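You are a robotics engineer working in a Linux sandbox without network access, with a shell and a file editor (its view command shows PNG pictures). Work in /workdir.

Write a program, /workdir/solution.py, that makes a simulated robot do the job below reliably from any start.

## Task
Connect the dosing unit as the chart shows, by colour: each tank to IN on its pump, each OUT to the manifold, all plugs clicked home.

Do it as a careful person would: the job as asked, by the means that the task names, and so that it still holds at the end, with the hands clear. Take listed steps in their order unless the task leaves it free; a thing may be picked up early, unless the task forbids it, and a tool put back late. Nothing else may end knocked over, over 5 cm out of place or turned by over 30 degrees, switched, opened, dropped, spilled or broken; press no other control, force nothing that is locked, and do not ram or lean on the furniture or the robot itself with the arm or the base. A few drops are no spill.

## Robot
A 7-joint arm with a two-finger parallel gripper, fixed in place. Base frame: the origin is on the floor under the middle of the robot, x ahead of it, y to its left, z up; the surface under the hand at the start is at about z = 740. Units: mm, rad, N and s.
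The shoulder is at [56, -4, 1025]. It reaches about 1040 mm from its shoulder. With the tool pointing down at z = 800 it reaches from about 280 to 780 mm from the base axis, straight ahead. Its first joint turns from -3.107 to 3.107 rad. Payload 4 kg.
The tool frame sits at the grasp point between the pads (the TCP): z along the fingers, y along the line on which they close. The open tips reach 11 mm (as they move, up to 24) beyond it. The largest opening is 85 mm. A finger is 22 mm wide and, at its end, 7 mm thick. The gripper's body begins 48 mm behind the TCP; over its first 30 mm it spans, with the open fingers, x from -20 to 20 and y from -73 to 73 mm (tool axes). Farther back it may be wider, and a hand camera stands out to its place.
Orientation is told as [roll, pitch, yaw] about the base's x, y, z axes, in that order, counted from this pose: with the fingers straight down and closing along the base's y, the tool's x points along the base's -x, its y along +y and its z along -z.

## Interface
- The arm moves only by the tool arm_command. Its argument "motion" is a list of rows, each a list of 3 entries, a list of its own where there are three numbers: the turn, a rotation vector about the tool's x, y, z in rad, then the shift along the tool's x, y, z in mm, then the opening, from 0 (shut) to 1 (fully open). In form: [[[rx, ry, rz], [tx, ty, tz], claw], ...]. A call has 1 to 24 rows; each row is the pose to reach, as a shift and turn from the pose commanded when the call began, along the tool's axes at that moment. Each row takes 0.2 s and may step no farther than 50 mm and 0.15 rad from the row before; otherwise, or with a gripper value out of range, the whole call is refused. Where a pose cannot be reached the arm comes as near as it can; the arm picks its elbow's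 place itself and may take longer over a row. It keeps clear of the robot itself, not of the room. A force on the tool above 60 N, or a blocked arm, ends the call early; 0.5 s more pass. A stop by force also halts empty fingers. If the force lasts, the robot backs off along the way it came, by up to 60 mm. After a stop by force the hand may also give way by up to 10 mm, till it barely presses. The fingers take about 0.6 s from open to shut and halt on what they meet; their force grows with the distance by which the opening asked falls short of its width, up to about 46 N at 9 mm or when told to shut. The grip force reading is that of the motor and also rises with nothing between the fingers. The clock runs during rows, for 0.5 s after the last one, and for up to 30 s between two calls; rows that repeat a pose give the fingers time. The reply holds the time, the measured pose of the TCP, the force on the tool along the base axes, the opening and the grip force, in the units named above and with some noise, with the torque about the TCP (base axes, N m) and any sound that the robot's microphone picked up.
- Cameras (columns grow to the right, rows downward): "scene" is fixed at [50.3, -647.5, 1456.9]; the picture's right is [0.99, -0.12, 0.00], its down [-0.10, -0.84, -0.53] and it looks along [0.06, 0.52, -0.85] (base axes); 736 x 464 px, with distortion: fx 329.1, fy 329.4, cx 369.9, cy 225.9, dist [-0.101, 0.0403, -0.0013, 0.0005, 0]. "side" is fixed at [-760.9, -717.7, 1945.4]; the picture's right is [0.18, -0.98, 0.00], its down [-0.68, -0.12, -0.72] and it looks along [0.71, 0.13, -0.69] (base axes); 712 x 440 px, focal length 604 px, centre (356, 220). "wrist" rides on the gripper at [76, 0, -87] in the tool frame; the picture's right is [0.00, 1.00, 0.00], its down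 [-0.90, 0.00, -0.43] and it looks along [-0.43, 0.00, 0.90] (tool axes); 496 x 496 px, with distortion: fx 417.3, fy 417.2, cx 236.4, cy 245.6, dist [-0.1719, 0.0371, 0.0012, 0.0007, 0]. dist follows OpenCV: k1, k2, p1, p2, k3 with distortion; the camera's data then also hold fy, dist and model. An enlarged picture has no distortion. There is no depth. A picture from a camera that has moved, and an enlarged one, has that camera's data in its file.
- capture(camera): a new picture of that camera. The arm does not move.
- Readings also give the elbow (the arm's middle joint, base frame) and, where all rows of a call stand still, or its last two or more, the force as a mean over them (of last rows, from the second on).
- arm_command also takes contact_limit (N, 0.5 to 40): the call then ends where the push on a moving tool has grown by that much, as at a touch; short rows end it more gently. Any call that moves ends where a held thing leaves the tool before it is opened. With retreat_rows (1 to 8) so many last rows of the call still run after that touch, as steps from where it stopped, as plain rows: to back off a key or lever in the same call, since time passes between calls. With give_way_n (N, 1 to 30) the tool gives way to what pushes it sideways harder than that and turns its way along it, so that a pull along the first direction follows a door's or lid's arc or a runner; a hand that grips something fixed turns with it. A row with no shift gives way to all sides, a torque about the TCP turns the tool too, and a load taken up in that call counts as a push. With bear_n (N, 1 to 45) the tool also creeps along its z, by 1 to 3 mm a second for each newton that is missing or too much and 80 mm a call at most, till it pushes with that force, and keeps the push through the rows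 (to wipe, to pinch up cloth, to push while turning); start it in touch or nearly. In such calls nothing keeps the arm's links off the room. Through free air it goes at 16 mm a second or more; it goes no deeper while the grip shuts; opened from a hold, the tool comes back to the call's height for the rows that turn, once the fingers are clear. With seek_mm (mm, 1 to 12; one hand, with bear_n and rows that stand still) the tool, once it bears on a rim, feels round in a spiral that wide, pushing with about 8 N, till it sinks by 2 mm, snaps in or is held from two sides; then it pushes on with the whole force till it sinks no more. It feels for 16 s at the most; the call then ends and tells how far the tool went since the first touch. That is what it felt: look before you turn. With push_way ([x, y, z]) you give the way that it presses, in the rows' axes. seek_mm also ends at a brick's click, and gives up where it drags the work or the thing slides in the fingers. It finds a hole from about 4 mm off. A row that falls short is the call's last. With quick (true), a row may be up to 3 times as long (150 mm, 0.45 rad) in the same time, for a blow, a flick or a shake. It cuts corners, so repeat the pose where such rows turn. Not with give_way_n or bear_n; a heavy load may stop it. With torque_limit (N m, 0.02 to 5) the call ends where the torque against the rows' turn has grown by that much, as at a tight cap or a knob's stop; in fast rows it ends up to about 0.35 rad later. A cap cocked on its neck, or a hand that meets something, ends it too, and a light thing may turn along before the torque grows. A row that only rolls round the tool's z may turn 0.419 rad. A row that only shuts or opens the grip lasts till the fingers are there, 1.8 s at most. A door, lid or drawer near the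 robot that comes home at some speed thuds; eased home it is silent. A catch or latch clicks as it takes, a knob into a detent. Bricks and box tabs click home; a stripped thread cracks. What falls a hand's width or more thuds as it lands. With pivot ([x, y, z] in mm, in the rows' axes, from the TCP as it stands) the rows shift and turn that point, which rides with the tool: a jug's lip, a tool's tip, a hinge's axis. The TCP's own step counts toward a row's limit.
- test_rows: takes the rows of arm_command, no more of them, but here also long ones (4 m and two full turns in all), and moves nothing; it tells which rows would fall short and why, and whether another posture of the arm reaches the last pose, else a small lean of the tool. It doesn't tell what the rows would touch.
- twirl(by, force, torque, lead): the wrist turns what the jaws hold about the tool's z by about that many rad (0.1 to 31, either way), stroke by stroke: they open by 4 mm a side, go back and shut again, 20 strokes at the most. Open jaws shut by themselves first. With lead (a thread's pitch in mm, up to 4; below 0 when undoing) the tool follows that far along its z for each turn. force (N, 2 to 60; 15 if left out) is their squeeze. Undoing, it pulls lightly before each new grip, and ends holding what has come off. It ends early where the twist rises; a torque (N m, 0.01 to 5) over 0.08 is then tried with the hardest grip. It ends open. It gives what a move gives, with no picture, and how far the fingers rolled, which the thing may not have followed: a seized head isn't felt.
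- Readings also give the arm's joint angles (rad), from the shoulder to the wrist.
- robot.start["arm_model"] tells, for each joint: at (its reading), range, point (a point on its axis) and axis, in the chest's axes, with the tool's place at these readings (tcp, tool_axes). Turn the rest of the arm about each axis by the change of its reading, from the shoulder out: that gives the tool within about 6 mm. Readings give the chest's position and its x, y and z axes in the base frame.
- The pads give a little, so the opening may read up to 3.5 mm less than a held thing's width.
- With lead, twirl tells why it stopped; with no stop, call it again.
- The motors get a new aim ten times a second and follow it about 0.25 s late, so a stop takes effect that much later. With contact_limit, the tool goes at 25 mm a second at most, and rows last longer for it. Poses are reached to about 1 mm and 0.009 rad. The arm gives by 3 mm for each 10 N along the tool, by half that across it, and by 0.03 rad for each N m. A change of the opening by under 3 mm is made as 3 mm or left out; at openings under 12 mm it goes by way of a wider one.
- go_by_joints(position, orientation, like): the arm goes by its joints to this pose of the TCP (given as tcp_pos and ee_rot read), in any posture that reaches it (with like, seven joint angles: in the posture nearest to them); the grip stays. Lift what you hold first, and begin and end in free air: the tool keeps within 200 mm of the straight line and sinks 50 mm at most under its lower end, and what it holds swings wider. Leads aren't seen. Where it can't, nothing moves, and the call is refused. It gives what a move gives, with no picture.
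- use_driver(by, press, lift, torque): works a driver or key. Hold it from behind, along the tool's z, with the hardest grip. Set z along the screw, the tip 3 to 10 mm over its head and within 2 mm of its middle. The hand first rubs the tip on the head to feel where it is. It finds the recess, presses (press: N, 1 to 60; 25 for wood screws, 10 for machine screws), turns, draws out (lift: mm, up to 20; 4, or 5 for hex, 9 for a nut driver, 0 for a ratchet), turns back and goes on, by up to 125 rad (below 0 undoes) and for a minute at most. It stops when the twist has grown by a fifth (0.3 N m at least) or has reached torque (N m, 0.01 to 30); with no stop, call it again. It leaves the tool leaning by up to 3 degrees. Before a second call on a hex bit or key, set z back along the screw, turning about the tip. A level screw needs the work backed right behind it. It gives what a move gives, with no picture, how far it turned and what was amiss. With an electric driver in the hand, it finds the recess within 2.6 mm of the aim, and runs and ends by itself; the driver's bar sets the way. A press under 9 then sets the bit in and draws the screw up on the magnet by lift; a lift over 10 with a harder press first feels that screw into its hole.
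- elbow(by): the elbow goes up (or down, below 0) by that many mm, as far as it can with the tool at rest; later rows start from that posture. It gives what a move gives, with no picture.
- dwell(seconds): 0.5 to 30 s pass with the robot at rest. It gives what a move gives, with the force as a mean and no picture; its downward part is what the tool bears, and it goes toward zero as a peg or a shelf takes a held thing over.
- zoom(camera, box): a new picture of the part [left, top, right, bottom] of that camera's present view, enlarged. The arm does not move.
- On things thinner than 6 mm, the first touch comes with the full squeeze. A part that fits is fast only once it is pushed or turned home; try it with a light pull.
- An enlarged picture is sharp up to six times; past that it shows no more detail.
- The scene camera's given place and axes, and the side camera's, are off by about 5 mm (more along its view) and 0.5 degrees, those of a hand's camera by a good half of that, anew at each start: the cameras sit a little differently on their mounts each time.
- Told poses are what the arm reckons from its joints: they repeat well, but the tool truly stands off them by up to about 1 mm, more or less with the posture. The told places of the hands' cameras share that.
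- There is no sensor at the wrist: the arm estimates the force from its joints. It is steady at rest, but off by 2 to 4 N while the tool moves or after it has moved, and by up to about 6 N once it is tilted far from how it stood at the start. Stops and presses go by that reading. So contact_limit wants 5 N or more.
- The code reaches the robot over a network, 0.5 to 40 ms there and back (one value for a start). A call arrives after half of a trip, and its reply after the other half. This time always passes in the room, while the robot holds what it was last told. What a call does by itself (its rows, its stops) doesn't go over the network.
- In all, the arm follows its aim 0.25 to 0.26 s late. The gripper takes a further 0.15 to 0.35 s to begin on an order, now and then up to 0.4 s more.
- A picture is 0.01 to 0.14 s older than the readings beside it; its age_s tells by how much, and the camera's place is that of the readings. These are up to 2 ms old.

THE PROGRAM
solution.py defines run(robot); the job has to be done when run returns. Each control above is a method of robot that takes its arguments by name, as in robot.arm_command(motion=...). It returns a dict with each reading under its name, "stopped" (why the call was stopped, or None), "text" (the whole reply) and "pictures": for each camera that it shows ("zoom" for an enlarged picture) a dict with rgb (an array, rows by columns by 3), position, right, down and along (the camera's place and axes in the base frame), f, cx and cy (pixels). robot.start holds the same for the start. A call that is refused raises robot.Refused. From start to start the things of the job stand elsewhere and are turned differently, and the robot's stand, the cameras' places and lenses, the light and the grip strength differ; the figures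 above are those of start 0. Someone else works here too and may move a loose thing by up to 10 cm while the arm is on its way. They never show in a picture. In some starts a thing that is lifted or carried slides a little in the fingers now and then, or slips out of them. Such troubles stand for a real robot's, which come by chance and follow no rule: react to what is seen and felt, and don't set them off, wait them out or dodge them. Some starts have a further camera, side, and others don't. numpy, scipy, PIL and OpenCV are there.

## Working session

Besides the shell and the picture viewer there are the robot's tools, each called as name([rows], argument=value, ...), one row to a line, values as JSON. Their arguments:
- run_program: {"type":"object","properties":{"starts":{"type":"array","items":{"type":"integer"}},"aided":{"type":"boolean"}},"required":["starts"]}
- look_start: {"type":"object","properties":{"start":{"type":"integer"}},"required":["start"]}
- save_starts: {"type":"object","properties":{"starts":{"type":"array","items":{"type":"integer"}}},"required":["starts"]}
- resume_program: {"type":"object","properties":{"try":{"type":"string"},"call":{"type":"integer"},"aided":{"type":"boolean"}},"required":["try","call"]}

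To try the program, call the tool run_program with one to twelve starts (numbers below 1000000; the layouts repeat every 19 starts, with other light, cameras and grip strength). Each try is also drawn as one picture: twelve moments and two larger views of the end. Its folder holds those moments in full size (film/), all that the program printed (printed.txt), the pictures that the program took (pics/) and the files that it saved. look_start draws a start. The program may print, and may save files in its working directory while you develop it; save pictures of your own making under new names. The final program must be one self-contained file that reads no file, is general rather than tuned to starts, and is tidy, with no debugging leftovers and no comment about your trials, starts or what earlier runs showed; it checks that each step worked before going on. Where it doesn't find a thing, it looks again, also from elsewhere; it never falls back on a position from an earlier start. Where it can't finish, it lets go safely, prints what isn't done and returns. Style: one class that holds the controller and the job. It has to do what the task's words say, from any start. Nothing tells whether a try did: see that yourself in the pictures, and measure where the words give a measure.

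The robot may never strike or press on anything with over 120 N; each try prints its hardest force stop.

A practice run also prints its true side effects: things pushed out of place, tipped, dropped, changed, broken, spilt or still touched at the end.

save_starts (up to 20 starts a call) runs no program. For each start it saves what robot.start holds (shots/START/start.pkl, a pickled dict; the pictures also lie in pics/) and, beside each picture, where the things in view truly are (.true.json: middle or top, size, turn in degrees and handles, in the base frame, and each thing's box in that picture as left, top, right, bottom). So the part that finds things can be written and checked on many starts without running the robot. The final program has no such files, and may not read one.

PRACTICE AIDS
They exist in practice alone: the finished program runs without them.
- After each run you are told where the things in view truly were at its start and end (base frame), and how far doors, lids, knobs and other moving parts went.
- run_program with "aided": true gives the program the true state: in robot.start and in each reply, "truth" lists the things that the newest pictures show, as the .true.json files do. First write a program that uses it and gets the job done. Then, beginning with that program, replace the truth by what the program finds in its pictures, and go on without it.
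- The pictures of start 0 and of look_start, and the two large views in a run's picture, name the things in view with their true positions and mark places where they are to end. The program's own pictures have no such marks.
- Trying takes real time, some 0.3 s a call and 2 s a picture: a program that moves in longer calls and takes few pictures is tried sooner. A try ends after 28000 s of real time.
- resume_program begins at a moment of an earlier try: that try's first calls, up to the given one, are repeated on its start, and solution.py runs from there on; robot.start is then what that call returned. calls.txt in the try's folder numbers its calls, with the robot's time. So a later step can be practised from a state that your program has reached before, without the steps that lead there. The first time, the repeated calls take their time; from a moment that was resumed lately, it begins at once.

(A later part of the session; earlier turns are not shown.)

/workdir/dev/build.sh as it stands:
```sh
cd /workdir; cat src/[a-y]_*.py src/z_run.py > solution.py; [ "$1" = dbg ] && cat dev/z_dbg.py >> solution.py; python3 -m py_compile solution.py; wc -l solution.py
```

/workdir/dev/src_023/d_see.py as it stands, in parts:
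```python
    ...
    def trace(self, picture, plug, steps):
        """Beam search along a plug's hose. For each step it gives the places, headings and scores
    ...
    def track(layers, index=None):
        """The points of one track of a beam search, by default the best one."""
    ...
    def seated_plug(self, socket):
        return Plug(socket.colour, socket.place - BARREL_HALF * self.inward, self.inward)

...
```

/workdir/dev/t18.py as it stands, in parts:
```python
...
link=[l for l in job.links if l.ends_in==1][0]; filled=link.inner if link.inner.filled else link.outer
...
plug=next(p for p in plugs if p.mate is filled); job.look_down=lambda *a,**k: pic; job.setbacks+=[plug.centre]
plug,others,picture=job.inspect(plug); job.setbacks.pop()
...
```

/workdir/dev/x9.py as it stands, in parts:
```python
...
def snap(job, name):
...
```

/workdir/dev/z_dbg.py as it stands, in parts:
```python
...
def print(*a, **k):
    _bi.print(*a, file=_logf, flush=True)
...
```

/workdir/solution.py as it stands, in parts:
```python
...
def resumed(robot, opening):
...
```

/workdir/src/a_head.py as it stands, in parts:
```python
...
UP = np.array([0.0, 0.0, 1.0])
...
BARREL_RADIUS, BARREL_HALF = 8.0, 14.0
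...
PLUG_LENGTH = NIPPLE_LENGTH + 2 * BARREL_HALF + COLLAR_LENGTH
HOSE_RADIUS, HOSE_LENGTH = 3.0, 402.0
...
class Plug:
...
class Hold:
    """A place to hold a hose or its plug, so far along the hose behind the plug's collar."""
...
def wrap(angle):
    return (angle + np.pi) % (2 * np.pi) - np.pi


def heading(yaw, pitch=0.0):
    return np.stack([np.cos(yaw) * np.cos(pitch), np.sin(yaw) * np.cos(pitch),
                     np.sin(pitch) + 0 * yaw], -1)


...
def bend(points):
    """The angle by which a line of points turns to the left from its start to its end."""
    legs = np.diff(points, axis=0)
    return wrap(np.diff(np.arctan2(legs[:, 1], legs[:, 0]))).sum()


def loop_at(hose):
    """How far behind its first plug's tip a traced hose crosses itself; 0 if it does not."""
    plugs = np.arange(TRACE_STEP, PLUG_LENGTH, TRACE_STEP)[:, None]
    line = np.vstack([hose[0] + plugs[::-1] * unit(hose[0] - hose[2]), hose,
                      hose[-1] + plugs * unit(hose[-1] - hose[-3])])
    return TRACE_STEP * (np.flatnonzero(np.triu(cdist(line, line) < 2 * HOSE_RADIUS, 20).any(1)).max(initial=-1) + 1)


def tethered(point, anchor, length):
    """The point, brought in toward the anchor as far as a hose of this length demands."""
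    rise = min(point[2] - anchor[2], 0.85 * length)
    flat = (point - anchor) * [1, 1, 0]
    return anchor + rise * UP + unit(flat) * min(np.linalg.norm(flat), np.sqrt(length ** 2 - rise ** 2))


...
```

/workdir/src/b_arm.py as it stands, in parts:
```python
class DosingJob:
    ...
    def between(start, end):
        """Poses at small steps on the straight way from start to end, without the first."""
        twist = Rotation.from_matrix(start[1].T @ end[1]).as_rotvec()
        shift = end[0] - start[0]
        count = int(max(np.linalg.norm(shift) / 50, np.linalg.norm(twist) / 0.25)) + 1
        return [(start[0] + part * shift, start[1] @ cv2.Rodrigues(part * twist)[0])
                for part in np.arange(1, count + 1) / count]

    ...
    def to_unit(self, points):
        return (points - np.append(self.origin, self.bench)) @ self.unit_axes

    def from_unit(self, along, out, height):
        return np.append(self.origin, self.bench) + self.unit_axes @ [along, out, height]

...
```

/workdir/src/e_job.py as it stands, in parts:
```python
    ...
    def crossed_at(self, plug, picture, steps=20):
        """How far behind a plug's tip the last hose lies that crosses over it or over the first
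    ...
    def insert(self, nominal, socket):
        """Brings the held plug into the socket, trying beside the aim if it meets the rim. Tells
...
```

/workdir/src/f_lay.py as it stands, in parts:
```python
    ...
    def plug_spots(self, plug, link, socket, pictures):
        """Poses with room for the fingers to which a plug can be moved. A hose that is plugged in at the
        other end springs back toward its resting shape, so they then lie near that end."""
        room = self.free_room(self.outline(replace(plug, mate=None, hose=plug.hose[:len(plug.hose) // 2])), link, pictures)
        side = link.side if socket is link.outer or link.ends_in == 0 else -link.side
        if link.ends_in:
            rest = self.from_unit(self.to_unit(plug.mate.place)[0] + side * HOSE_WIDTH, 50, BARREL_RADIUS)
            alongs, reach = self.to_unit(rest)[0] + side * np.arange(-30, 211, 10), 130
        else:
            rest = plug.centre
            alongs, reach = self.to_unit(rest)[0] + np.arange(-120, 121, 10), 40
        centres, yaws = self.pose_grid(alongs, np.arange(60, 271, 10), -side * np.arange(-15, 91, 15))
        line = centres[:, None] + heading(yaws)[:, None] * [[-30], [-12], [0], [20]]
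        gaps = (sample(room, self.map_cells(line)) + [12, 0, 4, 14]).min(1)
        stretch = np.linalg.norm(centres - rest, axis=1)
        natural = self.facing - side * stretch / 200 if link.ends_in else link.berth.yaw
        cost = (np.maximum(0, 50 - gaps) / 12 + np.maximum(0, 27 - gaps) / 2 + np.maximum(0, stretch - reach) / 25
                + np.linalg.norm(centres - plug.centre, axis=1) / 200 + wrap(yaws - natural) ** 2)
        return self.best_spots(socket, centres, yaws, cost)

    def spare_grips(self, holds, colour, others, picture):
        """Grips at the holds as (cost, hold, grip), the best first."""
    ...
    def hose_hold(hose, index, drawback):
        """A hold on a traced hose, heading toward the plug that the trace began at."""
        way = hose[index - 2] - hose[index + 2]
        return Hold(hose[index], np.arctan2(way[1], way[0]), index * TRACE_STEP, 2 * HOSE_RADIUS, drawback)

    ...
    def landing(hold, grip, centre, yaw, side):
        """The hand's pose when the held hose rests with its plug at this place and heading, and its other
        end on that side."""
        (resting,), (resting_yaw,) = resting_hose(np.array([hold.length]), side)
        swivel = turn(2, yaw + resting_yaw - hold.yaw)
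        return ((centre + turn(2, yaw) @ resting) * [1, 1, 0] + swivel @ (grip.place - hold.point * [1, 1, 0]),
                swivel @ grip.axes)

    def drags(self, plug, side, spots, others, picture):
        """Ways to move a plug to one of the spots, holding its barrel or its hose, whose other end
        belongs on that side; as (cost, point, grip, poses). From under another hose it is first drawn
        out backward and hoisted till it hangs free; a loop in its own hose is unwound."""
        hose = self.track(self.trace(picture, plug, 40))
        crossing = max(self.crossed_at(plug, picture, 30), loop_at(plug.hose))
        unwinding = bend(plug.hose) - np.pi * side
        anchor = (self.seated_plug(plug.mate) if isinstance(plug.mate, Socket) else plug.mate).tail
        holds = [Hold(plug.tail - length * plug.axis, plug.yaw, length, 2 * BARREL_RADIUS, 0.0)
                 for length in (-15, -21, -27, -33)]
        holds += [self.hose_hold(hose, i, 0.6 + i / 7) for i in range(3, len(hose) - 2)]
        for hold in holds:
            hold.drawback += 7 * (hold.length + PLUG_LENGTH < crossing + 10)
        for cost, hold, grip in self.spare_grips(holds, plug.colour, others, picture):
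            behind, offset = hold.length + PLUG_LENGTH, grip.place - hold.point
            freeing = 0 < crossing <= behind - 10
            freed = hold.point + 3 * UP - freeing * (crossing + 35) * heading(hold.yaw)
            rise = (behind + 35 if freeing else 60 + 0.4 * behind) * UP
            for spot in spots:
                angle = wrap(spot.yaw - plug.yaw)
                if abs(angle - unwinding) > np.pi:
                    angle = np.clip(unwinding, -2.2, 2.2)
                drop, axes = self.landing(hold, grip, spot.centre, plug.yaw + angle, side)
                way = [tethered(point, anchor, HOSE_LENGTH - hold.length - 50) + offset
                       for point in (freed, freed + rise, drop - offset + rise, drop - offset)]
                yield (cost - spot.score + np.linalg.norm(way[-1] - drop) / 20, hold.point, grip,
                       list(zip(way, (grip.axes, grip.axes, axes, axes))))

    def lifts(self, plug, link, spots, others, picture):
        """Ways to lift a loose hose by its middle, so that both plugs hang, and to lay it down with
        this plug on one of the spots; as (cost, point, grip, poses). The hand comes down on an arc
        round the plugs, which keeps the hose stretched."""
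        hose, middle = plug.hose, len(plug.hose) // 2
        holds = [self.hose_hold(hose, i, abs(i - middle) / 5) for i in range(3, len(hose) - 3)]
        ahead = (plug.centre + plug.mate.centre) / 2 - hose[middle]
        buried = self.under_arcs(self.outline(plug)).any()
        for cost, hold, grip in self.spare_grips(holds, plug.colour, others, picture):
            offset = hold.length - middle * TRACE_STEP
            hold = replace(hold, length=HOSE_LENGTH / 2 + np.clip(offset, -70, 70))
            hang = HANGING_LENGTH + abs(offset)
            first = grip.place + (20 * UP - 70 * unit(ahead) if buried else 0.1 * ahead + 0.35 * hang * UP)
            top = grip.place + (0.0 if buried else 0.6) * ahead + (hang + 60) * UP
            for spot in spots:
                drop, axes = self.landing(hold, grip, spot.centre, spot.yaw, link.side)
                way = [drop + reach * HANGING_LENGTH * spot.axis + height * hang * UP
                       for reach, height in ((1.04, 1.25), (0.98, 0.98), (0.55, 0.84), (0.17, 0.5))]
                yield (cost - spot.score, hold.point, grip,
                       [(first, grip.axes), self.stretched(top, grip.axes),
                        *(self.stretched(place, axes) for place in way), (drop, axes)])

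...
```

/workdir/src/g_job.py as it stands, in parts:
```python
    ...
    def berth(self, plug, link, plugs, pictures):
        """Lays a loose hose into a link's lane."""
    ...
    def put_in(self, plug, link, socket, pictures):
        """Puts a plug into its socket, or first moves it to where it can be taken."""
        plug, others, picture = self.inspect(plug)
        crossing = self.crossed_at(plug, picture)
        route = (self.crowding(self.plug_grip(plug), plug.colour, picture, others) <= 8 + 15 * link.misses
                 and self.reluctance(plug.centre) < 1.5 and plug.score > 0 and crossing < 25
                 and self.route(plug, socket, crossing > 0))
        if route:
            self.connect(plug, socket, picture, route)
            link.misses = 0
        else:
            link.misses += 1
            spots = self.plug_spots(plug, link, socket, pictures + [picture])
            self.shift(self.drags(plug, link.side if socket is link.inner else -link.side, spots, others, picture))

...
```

View /workdir/dev/v.png

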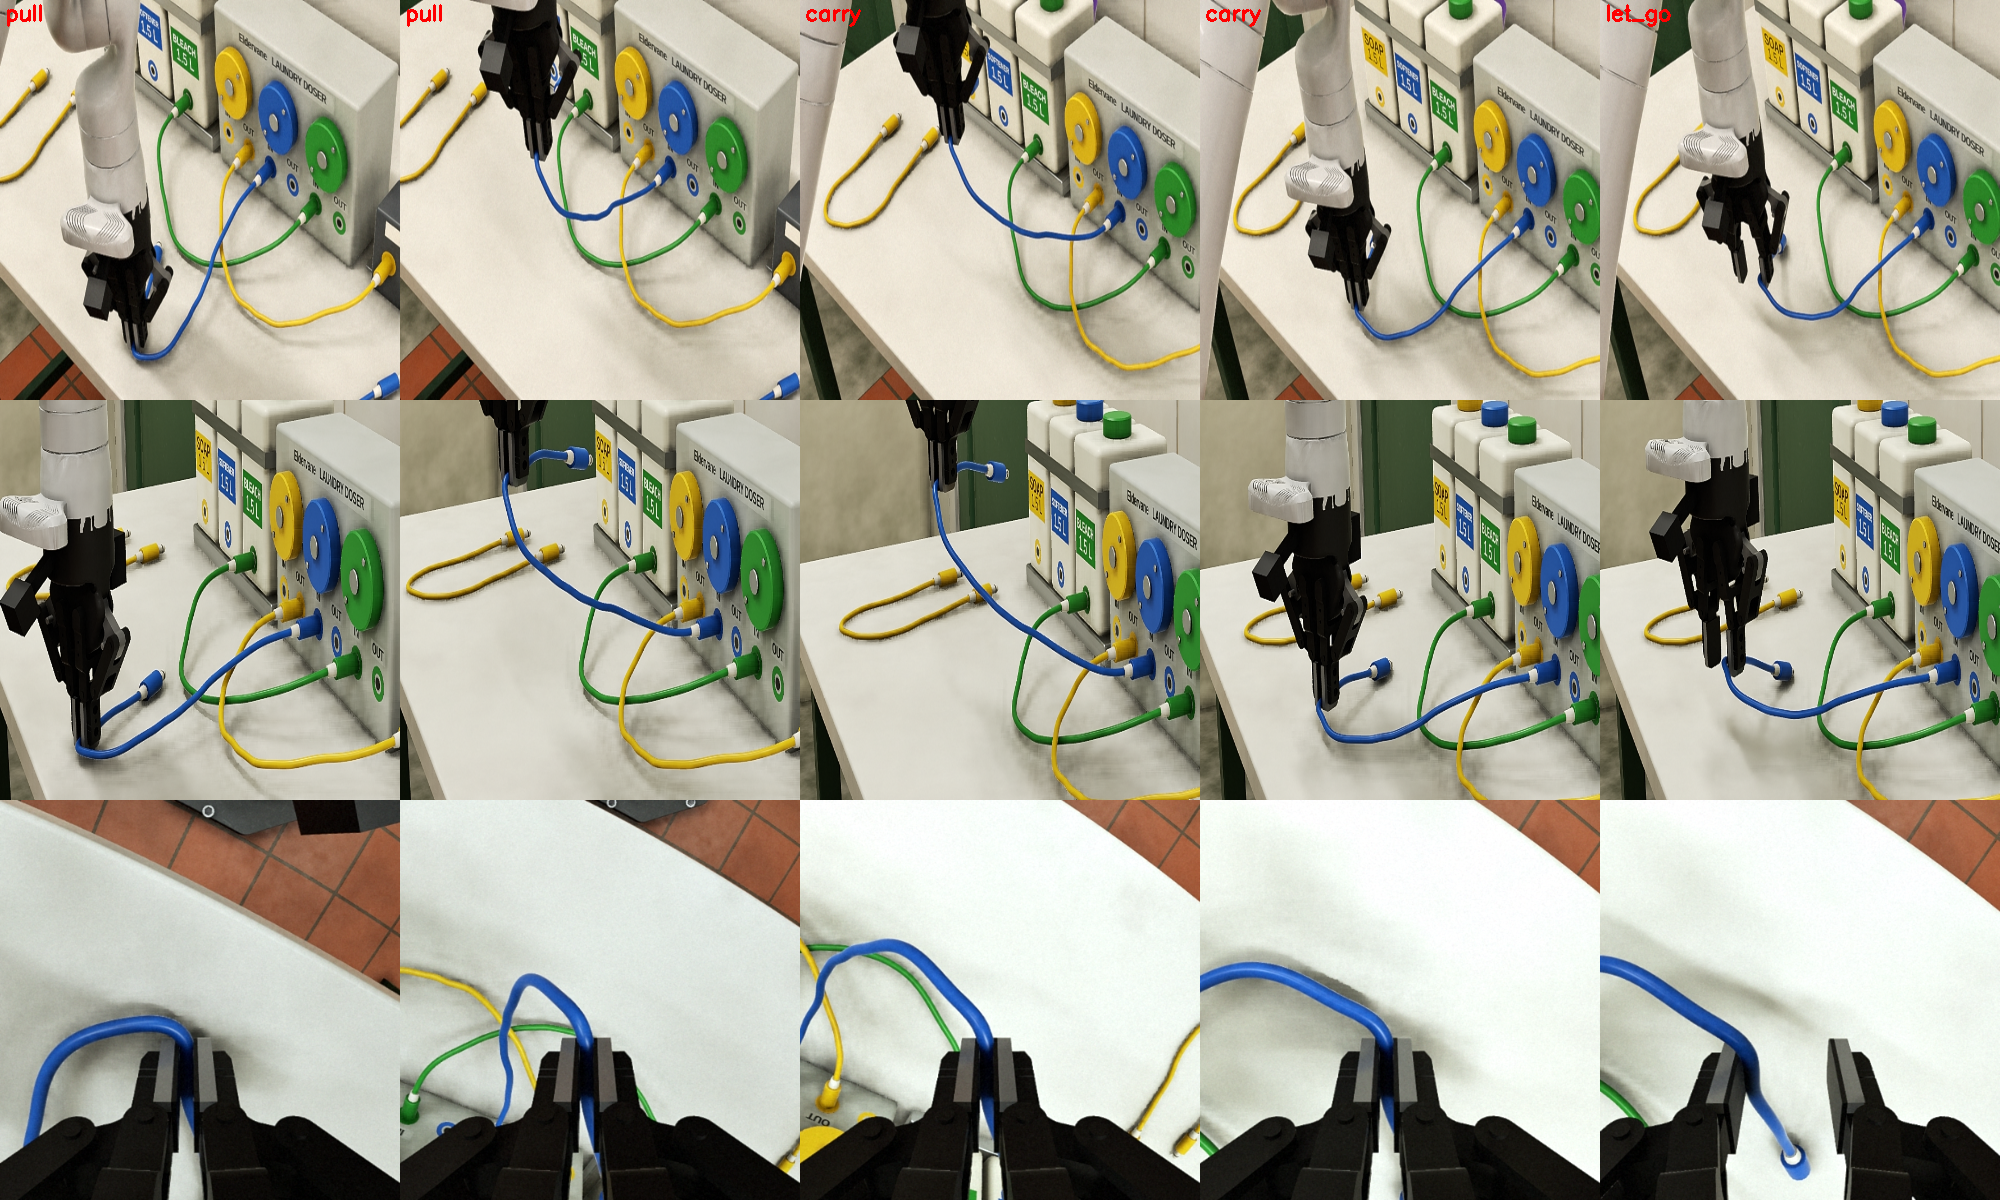

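```bash
cd /workdir
grep -h -A4 2view runs/023*/log.txt runs/019*/log.txt | grep -E '2view|held' | sed -E 's/.*2view.*, (-?[0-9]+)\]\/.*pitch (\S+)/V \1 \2/; s/.*held.*=(\S+) (\S+) (\S+) pitch (\S+).*/H \1 \2 \4/' | paste -sd' ' | sed 's/V /\n/g' | awk 'NF>=6{print $1,$2,$4,$5,$6}' | sort -k2 -n | awk '{printf "%s | ", $0} END{print ""}' | fold -w 220
```

```text
12 -11 1.8 0.7 0.9 | 8 -10 -0.5 0.6 0.5 | 9 -9 1.5 -0.2 0.9 | 24 -8 1.5 3.3 1.0 | 8 -8 0.2 0.2 0.8 | 10 -7 0.1 2.1 0.4 | 8 -7 -0.4 0.2 0.5 | 8 -7 1.7 0.2 1.3 | 9 -7 2.0 0.1 1.2 | 15 -6 -1.4 1.8 -5.9 | 6 -6 1.2 3.9 -3.6 |
 6 -6 1.5 1.0 1.5 | 8 -6 1.1 1.6 1.4 | 8 -6 1.2 1.2 1.1 | 9 -6 0.3 0.8 0.2 | 11 -5 1.4 1.2 0.4 | 8 -5 0.3 0.4 1.2 | 8 -5 0.9 0.4 0.4 | 8 -5 1.5 1.4 1.4 | 8 -5 2.3 2.6 -4.9 | 8 -5 3.1 -0.5 2.0 | 8 -5 3.4 0.1 1.7 | 11 -4 0
.3 1.5 0.2 | 6 -4 1.5 2.5 1.3 | 7 -4 -3.3 1.2 0.3 | 7 -4 1.5 1.1 1.1 | 8 -4 -0.1 0.8 0.8 | 8 -4 0.9 1.5 -0.4 | 8 -4 1.4 -1.3 3.2 | 8 -4 2.3 -0.1 1.2 | 8 -4 2.3 -0.9 1.5 | 9 -4 -1.9 1.7 0.4 | 9 -4 2.7 -1.1 1.3 | 11 -3 1.1
 0.8 1.0 | 11 -3 1.5 0.8 0.3 | 11 -3 2.0 1.9 1.1 | 11 -3 2.4 0.9 0.8 | 6 -3 -0.5 2.9 1.0 | 6 -3 1.0 1.2 1.1 | 6 -3 1.8 2.6 1.3 | 7 -3 0.4 1.2 1.0 | 7 -3 1.1 -1.3 0.6 | 7 -3 1.7 5.9 4.9 | 7 -3 1.9 0.0 1.4 | 7 -3 2.4 1.5 3
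.5 | 7 -3 2.6 0.8 1.8 | 8 -3 -0.1 0.5 0.3 | 8 -3 -1.2 1.2 0.8 | 8 -3 0.1 0.4 0.8 | 8 -3 1.5 0.6 2.6 | 8 -3 2.5 2.3 3.2 | 9 -3 1.1 1.4 1.1 | 6 -2 -0.2 2.5 1.2 | 6 -2 0.8 3.3 0.6 | 6 -2 1.1 1.6 1.2 | 6 -2 1.1 1.6 1.4 | 6 -
2 1.6 1.2 1.4 | 6 -2 2.0 1.6 2.2 | 6 -2 2.1 2.2 1.0 | 7 -2 0.4 1.9 1.2 | 7 -2 0.8 1.1 0.6 | 7 -2 0.9 1.9 1.0 | 7 -2 1.3 3.6 3.5 | 7 -2 1.9 0.6 1.3 | 7 -2 2.3 1.4 1.1 | 7 -2 2.6 2.3 5.6 | 7 -2 3.3 0.7 1.3 | 8 -2 -1.1 0.8 
1.4 | 8 -2 0.4 1.2 0.5 | 8 -2 0.6 1.3 0.7 | 8 -2 1.3 -0.4 0.9 | 8 -2 2.4 0.7 1.2 | 8 -2 2.6 1.4 6.3 | 9 -2 0.2 0.4 1.8 | 6 -1 0.3 2.0 0.9 | 6 -1 1.7 0.6 1.5 | 6 -1 1.7 1.7 0.8 | 6 -1 2.8 1.9 1.4 | 7 -1 -0.2 2.7 0.4 | 7 -
1 0.6 1.1 0.2 | 7 -1 0.8 2.1 0.6 | 7 -1 0.9 2.1 0.8 | 7 -1 1.3 2.2 1.0 | 7 -1 1.5 0.4 1.1 | 7 -1 1.6 2.3 2.6 | 7 -1 1.8 1.1 1.1 | 7 -1 1.8 2.1 1.4 | 7 -1 2.3 -0.1 1.4 | 7 -1 2.6 -0.3 0.9 | 7 -1 3.8 0.5 1.1 | 8 -1 -0.7 1.
0 0.1 | 8 -1 0.9 -0.1 1.5 | 8 -1 1.4 -0.4 1.3 | 8 -1 1.8 -0.7 0.8 | 6 -0 -0.1 1.7 0.8 | 6 -0 -0.2 1.6 0.7 | 6 -0 0.3 2.0 1.0 | 6 0 -0.5 2.5 0.4 | 6 0 0.5 0.8 0.9 | 6 0 1.9 2.1 1.4 | 7 -0 -0.1 1.1 0.6 | 7 -0 -0.4 1.0 0.2 
| 7 -0 0.4 0.1 0.8 | 7 -0 1.1 1.3 1.4 | 7 -0 2.0 0.5 1.8 | 7 0 -0.4 1.1 1.1 | 7 0 0.9 2.1 1.9 | 7 0 1.3 0.5 1.3 | 7 0 1.7 0.9 1.2 | 8 -0 6.8 -1.5 2.6 | 8 0 -0.3 1.0 1.9 | 9 0 -1.3 2.4 1.1 | 9 0 0.4 1.7 1.0 | 9 0 1.5 1.6 
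4.6 | 10 1 1.5 2.1 7.6 | 6 1 1.1 1.8 1.3 | 6 1 1.4 1.4 0.5 | 6 1 1.5 1.9 1.8 | 6 1 2.4 2.1 1.4 | 7 1 0.0 0.3 2.2 | 7 1 0.4 1.9 0.5 | 7 1 0.5 3.2 1.9 | 7 1 0.7 0.8 0.6 | 7 1 0.8 1.0 1.8 | 7 1 1.7 2.0 1.6 | 7 1 2.0 1.0 1.3
 | 7 1 2.0 2.5 1.2 | 7 1 2.1 -0.7 1.2 | 7 1 2.1 0.7 1.2 | 8 1 0.3 0.6 1.0 | 9 1 0.3 1.2 0.9 | 9 1 2.7 -0.1 1.5 | 6 2 -0.0 0.9 4.5 | 6 2 -0.1 2.9 0.5 | 7 2 0.2 2.3 0.9 | 8 2 -1.2 1.7 1.2 | 6 3 -0.1 0.7 0.8 | 6 3 -0.7 1.5 
-0.1 | 6 3 -1.7 3.7 0.6 | 6 3 0.4 1.4 0.8 | 6 3 0.6 0.4 0.9 | 6 3 1.2 1.1 0.5 | 6 4 -0.8 3.8 0.6 | 6 4 0.8 1.1 0.7 | 6 4 1.2 0.4 1.0 | 6 4 2.9 1.5 1.4 | 6 4 3.9 0.9 1.9 | 7 4 -0.6 0.5 1.2 | 7 4 0.7 2.3 5.9 | 7 4 1.5 -0.4
 1.7 | 8 4 -1.8 3.4 0.8 | 9 4 1.1 1.3 5.1 | 6 5 2.2 1.4 0.6 | 8 5 0.3 2.2 4.6 | 6 6 -0.4 1.8 1.0 | 6 6 -0.4 2.0 1.1 | 6 6 0.3 1.9 1.0 | 6 6 0.4 2.0 0.8 | 6 6 0.6 2.4 1.2 | 6 6 0.8 2.0 0.5 | 6 6 1.0 1.0 0.5 | 7 6 0.8 1.3 
0.7 | 8 6 -1.0 1.4 0.4 | 6 7 0.2 1.1 2.9 | 7 7 0.2 1.5 0.3 | 7 7 0.4 0.5 5.0 | 
```

```bash
cd /workdir; python3 - <<'E'
import sys; sys.path.insert(0,'/workdir/dev'); from ed import *
sub(F,'''        out backward and hoisted till it hangs free; a loop in its own hose is unwound."""''','''        out backward and hoisted; a loop in its own hose is unwound. A half connected hose that is held
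        far from its plug would spring back from the spots, so it is laid on top of the others at rest."""''')
sub(F,'''        for cost, hold, grip in self.spare_grips(holds, plug.colour, others, picture):
            behind, offset''','''        rest = Plug(plug.colour, self.from_unit(self.to_unit(anchor)[0] + side * 140, 95, BARREL_RADIUS),
                    heading(self.facing - side * 0.6), -1.5)
        for cost, hold, grip in self.spare_grips(holds, plug.colour, others, picture):
            behind, offset''')
sub(F,'''            for spot in spots:
                angle = wrap(spot.yaw - plug.yaw)''','''            for spot in [rest] if isinstance(plug.mate, Socket) and hold.length > 60 else spots:
                angle = wrap(spot.yaw - plug.yaw)''')
sub(G,'''plug.score > 0 and crossing < 25
''','''plug.score > 0 and (crossing < 25 or link.misses > 3)
''')
E
grep -n "side = link.side if socket is link.outer\|self.shift(self.drags" src/*.py; cap(){ grep -E 'capture' runs/$1/calls.txt | awk -v a=$2 -v b=$3 '$1>a && $1<=b{print $1}'; }
python3 dev/t18.py 023_start78 558 555 2>/dev/null | head -5
```

```text
src/f_lay.py:102:        side = link.side if socket is link.outer or link.ends_in == 0 else -link.side
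src/g_job.py:97:            self.shift(self.drags(plug, link.side if socket is link.inner else -link.side, spots, others, picture))
plug [237, 88, 8] crossed 105.0 bend 143.01026566465384
[([182, 150, 8], 29, np.float64(-0.9)), ([212, 170, 8], 29, np.float64(-0.9)), ([162, 130, 8], 29, np.float64(-1.0)), ([252, 190, 8], 45, np.float64(-1.1)), ([202, 170, 8], 59, np.float64(-1.2))]
25 options
4.9 [309, 182, 4] [378, 292, 28]29 [377, 251, 210]29 [445, 193, 207]-34 [445, 193, 25]-34
5.0 [311, 186, 4] [380, 287, 28]29 [378, 241, 215]29 [442, 197, 212]-34 [442, 197, 25]-34
```

```bash
cd /workdir; sed -i 's/self.to_unit(anchor)\[0\] + side \* 140/self.to_unit(anchor)[0] - side * 140/; s/heading(self.facing - side \* 0.6), -1.5)/heading(self.facing + side * 0.6), -1.5)/' src/f_lay.py; python3 dev/t18.py 023_start78 558 555 2>/dev/null | sed -n 3,5p
cat dev/snap.py > dev/x9.py; cat >> dev/x9.py <<'E'
def run(robot):
    job = resumed(robot, 85); done = sum(l.ends_in == 2 for l in job.links); adv = job.advance; n = [0]
    def advance():
        n[0] += 1
        if sum(l.ends_in == 2 for l in job.links) > done or n[0] > 7: return False
        return adv()
    job.advance = advance
    def hook(name):
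        f = getattr(job, name)
        def g(*a, **k):
            r = f(*a, **k); snap(job, name); return r
        setattr(job, name, g)
    for h in ('let_go', 'inspect'): hook(h)
    job.run(); _bi.print('END filled %d steps %d' % (sum(s.filled for s in job.sockets), n[0]))
E
sh dev/xp.sh dev/x9.py 023_start78:555 023_start82:589 023_start82:541
```

```text
25 options
4.9 [309, 182, 4] [378, 292, 28]29 [377, 251, 210]29 [299, 193, 207]34 [299, 193, 25]34
5.0 [311, 186, 4] [380, 287, 28]29 [378, 241, 215]29 [302, 197, 212]34 [302, 197, 25]34
```

resume_program(try="023_start78", call=555, aided=true)

```text
start 78: the program ran to its end; ended at 1570 s after 245 calls; force stops 0; side effects: none; picture: runs/026_start78/film.png
truly, at the start (base frame, mm): blue hose middle [16.0, 446.0, 743.0]; blue hose plug middle [96.0, 549.0, 748.0], turned -58.0 degrees; blue hose plug middle [143.0, 472.0, 748.0], turned -58.0 degrees; yellow hose middle [200.0, 354.0, 744.0]; yellow hose plug middle [254.0, 472.0, 748.0], turned -45.0 degrees; yellow hose plug middle [318.0, 408.0, 748.0], turned -45.0 degrees; green hose middle [199.0, 442.0, 746.0]; green hose plug middle [273.0, 553.0, 748.0], turned -58.0 degrees; green hose plug middle [321.0, 476.0, 748.0], turned -58.0 degrees; yellow hose middle [331.0, 317.0, 744.0]; yellow hose plug middle [435.0, 395.0, 748.0], turned -74.0 degrees; yellow hose plug middle [461.0, 308.0, 748.0], turned -74.0 degrees; green hose middle [432.0, 204.0, 746.0]; green hose plug middle [528.0, 301.0, 748.0], turned -63.0 degrees; green hose plug middle [565.0, 192.0, 749.0], turned -75.0 degrees; blue hose middle [525.0, 161.0, 744.0]
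truly, at the end (base frame, mm): blue hose middle [269.0, 510.0, 775.0]; blue hose plug middle [441.0, 475.0, 785.0], turned 134.0 degrees; blue hose plug middle [243.0, 674.0, 785.0], turned 135.0 degrees; yellow hose middle [7.0, 621.0, 744.0]; yellow hose plug middle [33.0, 741.0, 748.0], turned -35.0 degrees; yellow hose plug middle [111.0, 707.0, 748.0], turned -32.0 degrees; green hose middle [337.0, 437.0, 767.0]; green hose plug middle [306.0, 608.0, 785.0], turned -43.0 degrees; green hose plug middle [507.0, 408.0, 785.0], turned -47.0 degrees; yellow hose middle [436.0, 338.0, 770.0]; yellow hose plug middle [409.0, 507.0, 785.0], turned -43.0 degrees; yellow hose plug middle [606.0, 310.0, 785.0], turned -46.0 degrees; green hose middle [591.0, 11.0, 744.0]; green hose plug middle [696.0, 114.0, 748.0], turned -68.0 degrees; green hose plug middle [722.0, -54.0, 748.0], turned -93.0 degrees; blue hose middle [509.0, 105.0, 744.0]
END filled 6 steps 8
```

```bash
cd /workdir; grep -vE 'snap|REFUSED|push:|2view|gap' runs/026_start78/log.txt | cut -c1-140; python3 - <<'E'
import cv2,numpy as np
im=cv2.imread('/workdir/runs/026_start78/snaps.png'); n=im.shape[1]//400; print(n)
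t=[im[400:1200,i*400:(i+1)*400].copy() for i in range(n)]
for i,x in enumerate(t): cv2.putText(x,str(i),(5,25),0,0.9,(0,0,255),2)
t+= [t[0]*0]*(-n%7); cv2.imwrite('/workdir/dev/v.png',cv2.resize(np.vstack([np.hstack(t[i:i+7]) for i in range(0,len(t),7)]),None,fx=0.7,fy=0.7,interpolation=cv2.INTER_AREA))
E
```

```text
    #559 survey 1p: y-104/114 y-25/84 b236/88S
    #562 inspect b[236, 87, 8]/38°>S s0.99 crowd 36 crossed 105
#563 t1254 plug_spots b[236, 87, 8]/38°>S s0.99 link blue IN blue tank
    spots b[182, 150, 8]/29° s-0.91 b[212, 170, 8]/29° s-0.91
    #571 grip[307, 182, 25] w6 lean0 dz -1.4 width 4.8
    #584 survey 1p: y-104/114 y-25/83 b326/69S
    #587 inspect b[328, 68, 8]/-14°>S s0.77 crowd 189 crossed 130
#588 t1316 plug_spots b[328, 68, 8]/-14°>S s0.77 link blue IN blue tank
    spots b[212, 170, 8]/29° s-1.25 b[252, 190, 8]/45° s-1.28
    #594 grip[302, 179, 25] w6 lean0 dz -1.4 width 4.8
    #607 survey 1p: y-105/114 y-26/82 b379/87S
    #610 inspect b[380, 87, 8]/-38°>S s0.80 crowd 142 crossed 60
#611 t1366 plug_spots b[380, 87, 8]/-38°>S s0.80 link blue IN blue tank
    spots b[252, 190, 8]/45° s-1.39 b[212, 170, 8]/29° s-1.42
    #618 grip[351, 126, 25] w6 lean0 dz -1.2 width 4.4
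Trying again: a hose is caught or lost: stopped in row 5: the force on the tool changed by as much as was asked; the commanded pose now lies
#620 t1384 put_down 
    #628 survey 1p: y-104/114 y-26/83 b389/88S
    #631 inspect b[391, 87, 8]/-48°>S s0.94 crowd 83 crossed 70
#632 t1399 plug_spots b[391, 87, 8]/-48°>S s0.94 link blue IN blue tank
    spots b[252, 190, 8]/45° s-1.43 b[212, 170, 8]/29° s-1.47
    #638 grip[338, 136, 27] w6 lean20 dz -1.2 width 4.4
Trying again: a hose is caught or lost: stopped in row 5: the force on the tool changed by as much as was asked; the commanded pose now lies
#640 t1417 put_down 
    #649 survey 1p: y-104/114 y-25/83 b409/117S
    #652 inspect b[411, 117, 8]/-71°>S s0.68 crowd 248 crossed 70
#653 t1434 plug_spots b[411, 117, 8]/-71°>S s0.68 link blue IN blue tank
    spots b[252, 190, 8]/45° s-1.44 b[212, 170, 8]/29° s-1.51
Trying again: the fingers shut to 0.0 mm instead of 6 mm.
#661 t1449 put_down 
    #668 survey 1p: y-104/113 y-26/83 b423/143S
    #671 inspect b[425, 143, 8]/-86°>S s0.84 crowd 335 crossed 85
#672 t1463 plug_spots b[425, 143, 8]/-86°>S s0.84 link blue IN blue tank
    spots b[252, 190, 8]/45° s-1.46 b[212, 170, 8]/29° s-1.55
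    #678 grip[284, 189, 25] w6 lean0 dz -1.6 width 5.1
    #691 survey 1p: y-104/113 y-25/83 b307/79S
    #694 inspect b[307, 79, 8]/0°>S s1.00 crowd 0 crossed 0
#695 t1515 connect b[307, 79, 8]/0°>S s1.00 blue tank
    #705 grip[307, 93, 27] w16 lean32 dz -0.4 width 16.0
    #712 held d(along,top,side)=-0.7 2.0 0.5 pitch -1.6 yaw -0.1 w=16.0
Not clicked home: yellow tank, yellow IN, blue OUT, blue manifold, green OUT, green manifold.
14
```

View /workdir/dev/v.png

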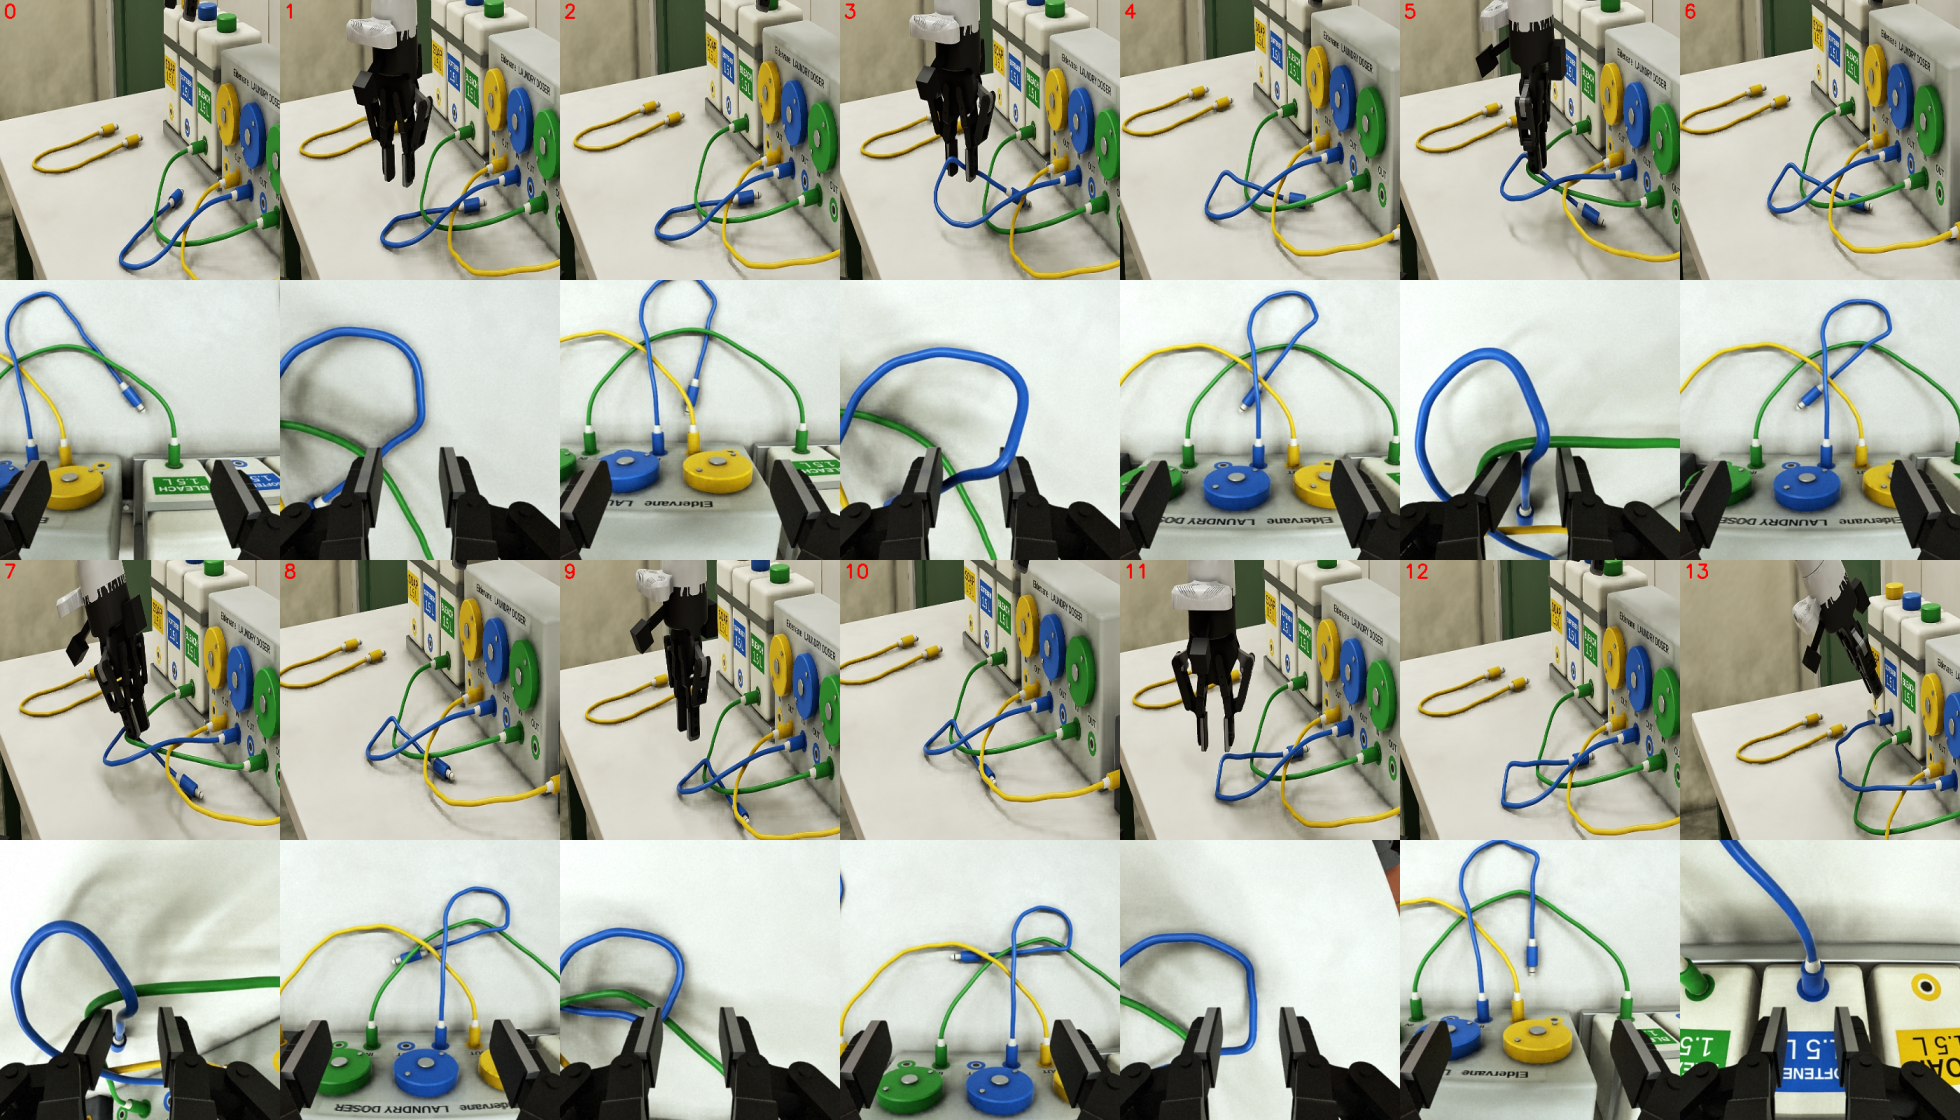

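```bash
cd /workdir
python3 - <<'E'
import sys; sys.path.insert(0,'/workdir/dev'); from ed import *
between(F,'''    def drags(''','''    def lifts(''','''    def drags(self, plug, side, spots, others, picture):
        """Ways to move a plug to one of the spots, holding its barrel or its hose, whose other end
        belongs on that side; as (cost, point, grip, poses). A loop in the hose is unwound. From under
        another hose the plug is first drawn out backward or, as a tight bend would leave a kink in a
        half connected hose, swept out wide."""
        hose = self.track(self.trace(picture, plug, 40))
        crossing = max(self.crossed_at(plug, picture, 30), loop_at(plug.hose))
        unwinding = bend(plug.hose) - np.pi * side
        anchored = isinstance(plug.mate, Socket)
        anchor = (self.seated_plug(plug.mate) if anchored else plug.mate).tail
        wide = Plug(plug.colour, self.from_unit(self.to_unit(anchor)[0] - side * 235, 225, BARREL_RADIUS),
                    heading(self.facing + side * 1.5))
        holds = [Hold(plug.tail - length * plug.axis, plug.yaw, length, 2 * BARREL_RADIUS, 0.0)
                 for length in (-15, -21, -27, -33)]
        holds += [self.hose_hold(hose, i, 0.6 + i / 7) for i in range(3, len(hose) - 2)]
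        for hold in holds:
            hold.drawback += 7 * (hold.length + PLUG_LENGTH < crossing + 10)

        def pose_at(spot, hold, grip):
            angle = wrap(spot.yaw - plug.yaw)
            if abs(angle - unwinding) > np.pi or abs(angle) > 2.4:
                angle = np.clip(unwinding, -2.4, 2.4)
            return self.landing(hold, grip, spot.centre, plug.yaw + angle, side)

        for cost, hold, grip in self.spare_grips(holds, plug.colour, others, picture):
            behind, offset = hold.length + PLUG_LENGTH, grip.place - hold.point
            freeing = 0 < crossing <= behind - 10
            freed, facing = grip.place - freeing * (crossing + 25) * heading(hold.yaw), grip.axes
            if anchored and (freeing or hold.length > 60):
                freed, facing = pose_at(wide, hold, grip)
            rise = (60 + 0.4 * behind) * UP
            for spot in spots:
                drop, axes = pose_at(spot, hold, grip)
                way = [tethered(place - offset, anchor, HOSE_LENGTH - hold.length - 50) + offset
                       for place in (freed + 3 * UP, freed + rise, drop + rise, drop)]
                yield (cost - spot.score + np.linalg.norm(way[-1] - drop) / 20, hold.point, grip,
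                       list(zip(way, (facing, facing, axes, axes))))

''')
sub(F,'''        natural = self.facing - side * stretch / 200 if link.ends_in else link.berth.yaw''','''        natural = self.facing - side * (0.25 + stretch / 200) if link.ends_in else link.berth.yaw''')
sub(F,'''/ 200 + wrap(yaws - natural) ** 2)''','''/ 200 + 2 * wrap(yaws - natural) ** 2)''')
E
cap(){ grep -E 'capture' runs/$1/calls.txt | awk -v a=$2 -v b=$3 '$1>a && $1<=b{print $1}'; }
(python3 dev/t18.py 023_start78 558 555 | head -5;  python3 dev/t18.py 023_start82 592 $(cap 023_start82 575 589) | head -5; python3 dev/t18.py 023_start78 583 580 | head -5) 2>/dev/null; sh dev/xp.sh dev/x9.py 023_start78:555 023_start82:589 023_start82:541
cat > dev/sn.py <<'E'
import cv2,numpy as np,sys,glob
im=cv2.imread(glob.glob('/workdir/runs/'+sys.argv[1]+'*')[0]+'/snaps.png'); n=im.shape[1]//400
t=[im[-800:,i*400:(i+1)*400].copy() for i in range(n)]
for i,x in enumerate(t): cv2.putText(x,str(i),(5,50),0,0.9,(0,0,255),2)
k=min(n,7); t+= [t[0]*0]*(-n%k); cv2.imwrite('/workdir/dev/v.png',cv2.resize(np.vstack([np.hstack(t[i:i+k]) for i in range(0,len(t),k)]),None,fx=0.7,fy=0.7,interpolation=cv2.INTER_AREA))
E
```

```text
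plug [237, 88, 8] crossed 105.0 bend 143.01026566465384
[([192, 160, 8], 45, np.float64(-1.0)), ([222, 180, 8], 45, np.float64(-1.1)), ([252, 190, 8], 45, np.float64(-1.1)), ([172, 140, 8], 45, np.float64(-1.1)), ([152, 120, 8], 45, np.float64(-1.2))]
125 options
4.3 [309, 182, 4] [255, 233, 28]85 [255, 233, 143]85 [276, 244, 143]45 [276, 244, 25]45
4.5 [311, 186, 4] [260, 234, 28]85 [260, 234, 145]85 [279, 248, 145]45 [279, 248, 25]45
plug [453, 103, 8] crossed 105.0 bend 249.35123244093438
[([233, 180, 8], 45, np.float64(-1.8)), ([193, 160, 8], 45, np.float64(-1.9)), ([243, 190, 8], 75, np.float64(-2.1)), ([263, 180, 8], 45, np.float64(-2.2)), ([213, 180, 8], 75, np.float64(-2.2))]
125 options
6.9 [342, 179, 4] [241, 219, 28]-2 [250, 207, 155]-2 [307, 236, 155]45 [303, 250, 25]45
7.4 [345, 175, 4] [237, 223, 28]-2 [246, 211, 153]-2 [302, 241, 153]45 [297, 254, 25]45
plug [313, 44, 8] crossed 145.0 bend 190.68035421953826
[([192, 160, 8], 45, np.float64(-1.4)), ([222, 180, 8], 45, np.float64(-1.4)), ([252, 190, 8], 45, np.float64(-1.4)), ([172, 140, 8], 45, np.float64(-1.6)), ([282, 200, 8], 59, np.float64(-1.6))]
125 options
5.8 [296, 186, 4] [280, 235, 28]85 [281, 233, 153]85 [279, 231, 153]44 [274, 242, 25]44
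6.0 [299, 190, 4] [285, 236, 28]85 [288, 229, 155]85 [285, 228, 155]44 [279, 241, 25]44
```

resume_program(try="023_start78", call=555, aided=true)

```text
start 78: the program ran to its end; ended at 1392 s after 90 calls; force stops 0; side effects: none; picture: runs/027_start78/film.png
truly, at the start (base frame, mm): blue hose middle [16.0, 446.0, 743.0]; blue hose plug middle [96.0, 549.0, 748.0], turned -58.0 degrees; blue hose plug middle [143.0, 472.0, 748.0], turned -58.0 degrees; yellow hose middle [200.0, 354.0, 744.0]; yellow hose plug middle [254.0, 472.0, 748.0], turned -45.0 degrees; yellow hose plug middle [318.0, 408.0, 748.0], turned -45.0 degrees; green hose middle [199.0, 442.0, 746.0]; green hose plug middle [273.0, 553.0, 748.0], turned -58.0 degrees; green hose plug middle [321.0, 476.0, 748.0], turned -58.0 degrees; yellow hose middle [331.0, 317.0, 744.0]; yellow hose plug middle [435.0, 395.0, 748.0], turned -74.0 degrees; yellow hose plug middle [461.0, 308.0, 748.0], turned -74.0 degrees; green hose middle [432.0, 204.0, 746.0]; green hose plug middle [528.0, 301.0, 748.0], turned -63.0 degrees; green hose plug middle [565.0, 192.0, 749.0], turned -75.0 degrees; blue hose middle [525.0, 161.0, 744.0]
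truly, at the end (base frame, mm): blue hose middle [271.0, 504.0, 775.0]; blue hose plug middle [441.0, 475.0, 785.0], turned 134.0 degrees; blue hose plug middle [243.0, 674.0, 785.0], turned 135.0 degrees; yellow hose middle [7.0, 621.0, 744.0]; yellow hose plug middle [33.0, 741.0, 748.0], turned -35.0 degrees; yellow hose plug middle [111.0, 707.0, 748.0], turned -32.0 degrees; green hose middle [339.0, 437.0, 766.0]; green hose plug middle [306.0, 609.0, 785.0], turned -43.0 degrees; green hose plug middle [507.0, 409.0, 785.0], turned -47.0 degrees; yellow hose middle [437.0, 338.0, 769.0]; yellow hose plug middle [409.0, 507.0, 785.0], turned -43.0 degrees; yellow hose plug middle [607.0, 310.0, 785.0], turned -45.0 degrees; green hose middle [591.0, 11.0, 744.0]; green hose plug middle [696.0, 114.0, 748.0], turned -68.0 degrees; green hose plug middle [722.0, -54.0, 748.0], turned -93.0 degrees; blue hose middle [509.0, 105.0, 744.0]
END filled 6 steps 3
```

```bash
cd /workdir; grep -vE 'snap|REFUSED|push:|2view|gap' runs/027_start78/log.txt | cut -c1-140; python3 dev/sn.py 027
```

```text
    #559 survey 1p: y-104/114 y-25/84 b236/88S
    #562 inspect b[236, 87, 8]/38°>S s0.99 crowd 36 crossed 105
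#563 t1254 plug_spots b[236, 87, 8]/38°>S s0.99 link blue IN blue tank
    spots b[192, 160, 8]/45° s-0.97 b[222, 180, 8]/45° s-1.06
    #571 grip[307, 182, 25] w6 lean0 dz -1.5 width 4.8
    #583 survey 1p: y-104/114 y-25/84 b208/130S
    #586 inspect b[210, 131, 8]/54°>S s0.98 crowd 0 crossed 0
#587 t1326 connect b[210, 131, 8]/54°>S s0.98 blue tank
    #598 grip[221, 139, 27] w16 lean32 dz -1.2 width 15.6
    #607 held d(along,top,side)=0.4 1.0 0.2 pitch 1.9 yaw -0.0 w=15.6
Not clicked home: yellow tank, yellow IN, blue OUT, blue manifold, green OUT, green manifold.
```

View /workdir/dev/v.png

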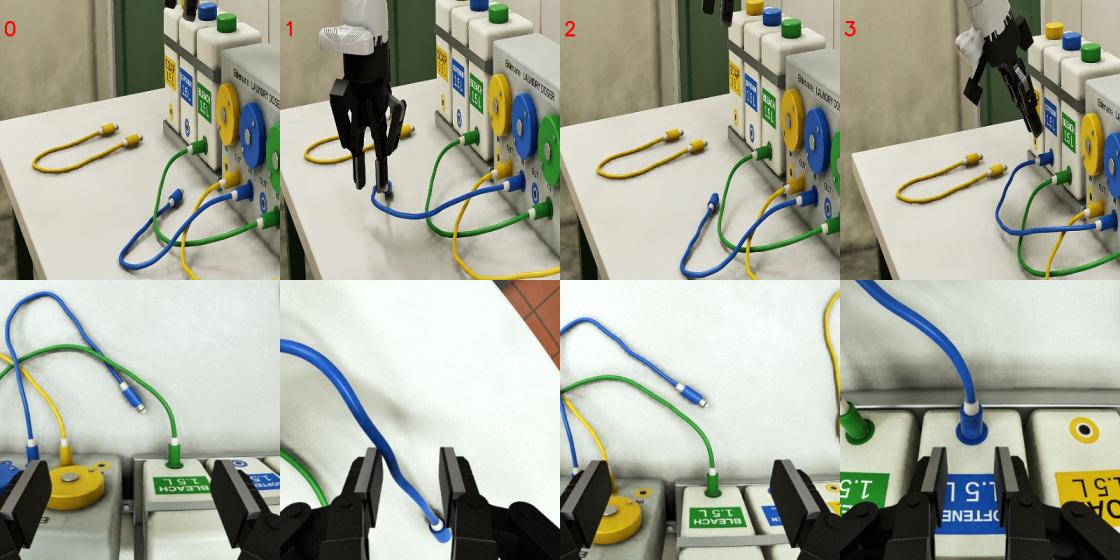

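```bash
cd /workdir; python3 - <<'E'
import sys; sys.path.insert(0,'/workdir/dev'); from ed import *
sub(F,'''            angle = wrap(spot.yaw - plug.yaw)
            if abs(angle - unwinding) > np.pi or abs(angle) > 2.4:
                angle = np.clip(unwinding, -2.4, 2.4)
            return self.landing''','''            angle = np.clip(unwinding + wrap(spot.yaw - plug.yaw - unwinding), -2.6, 2.6)
            return self.landing''')
E
sh dev/xp.sh dev/x9.py 023_start82:589 023_start82:541
```

```text
(no output)
```

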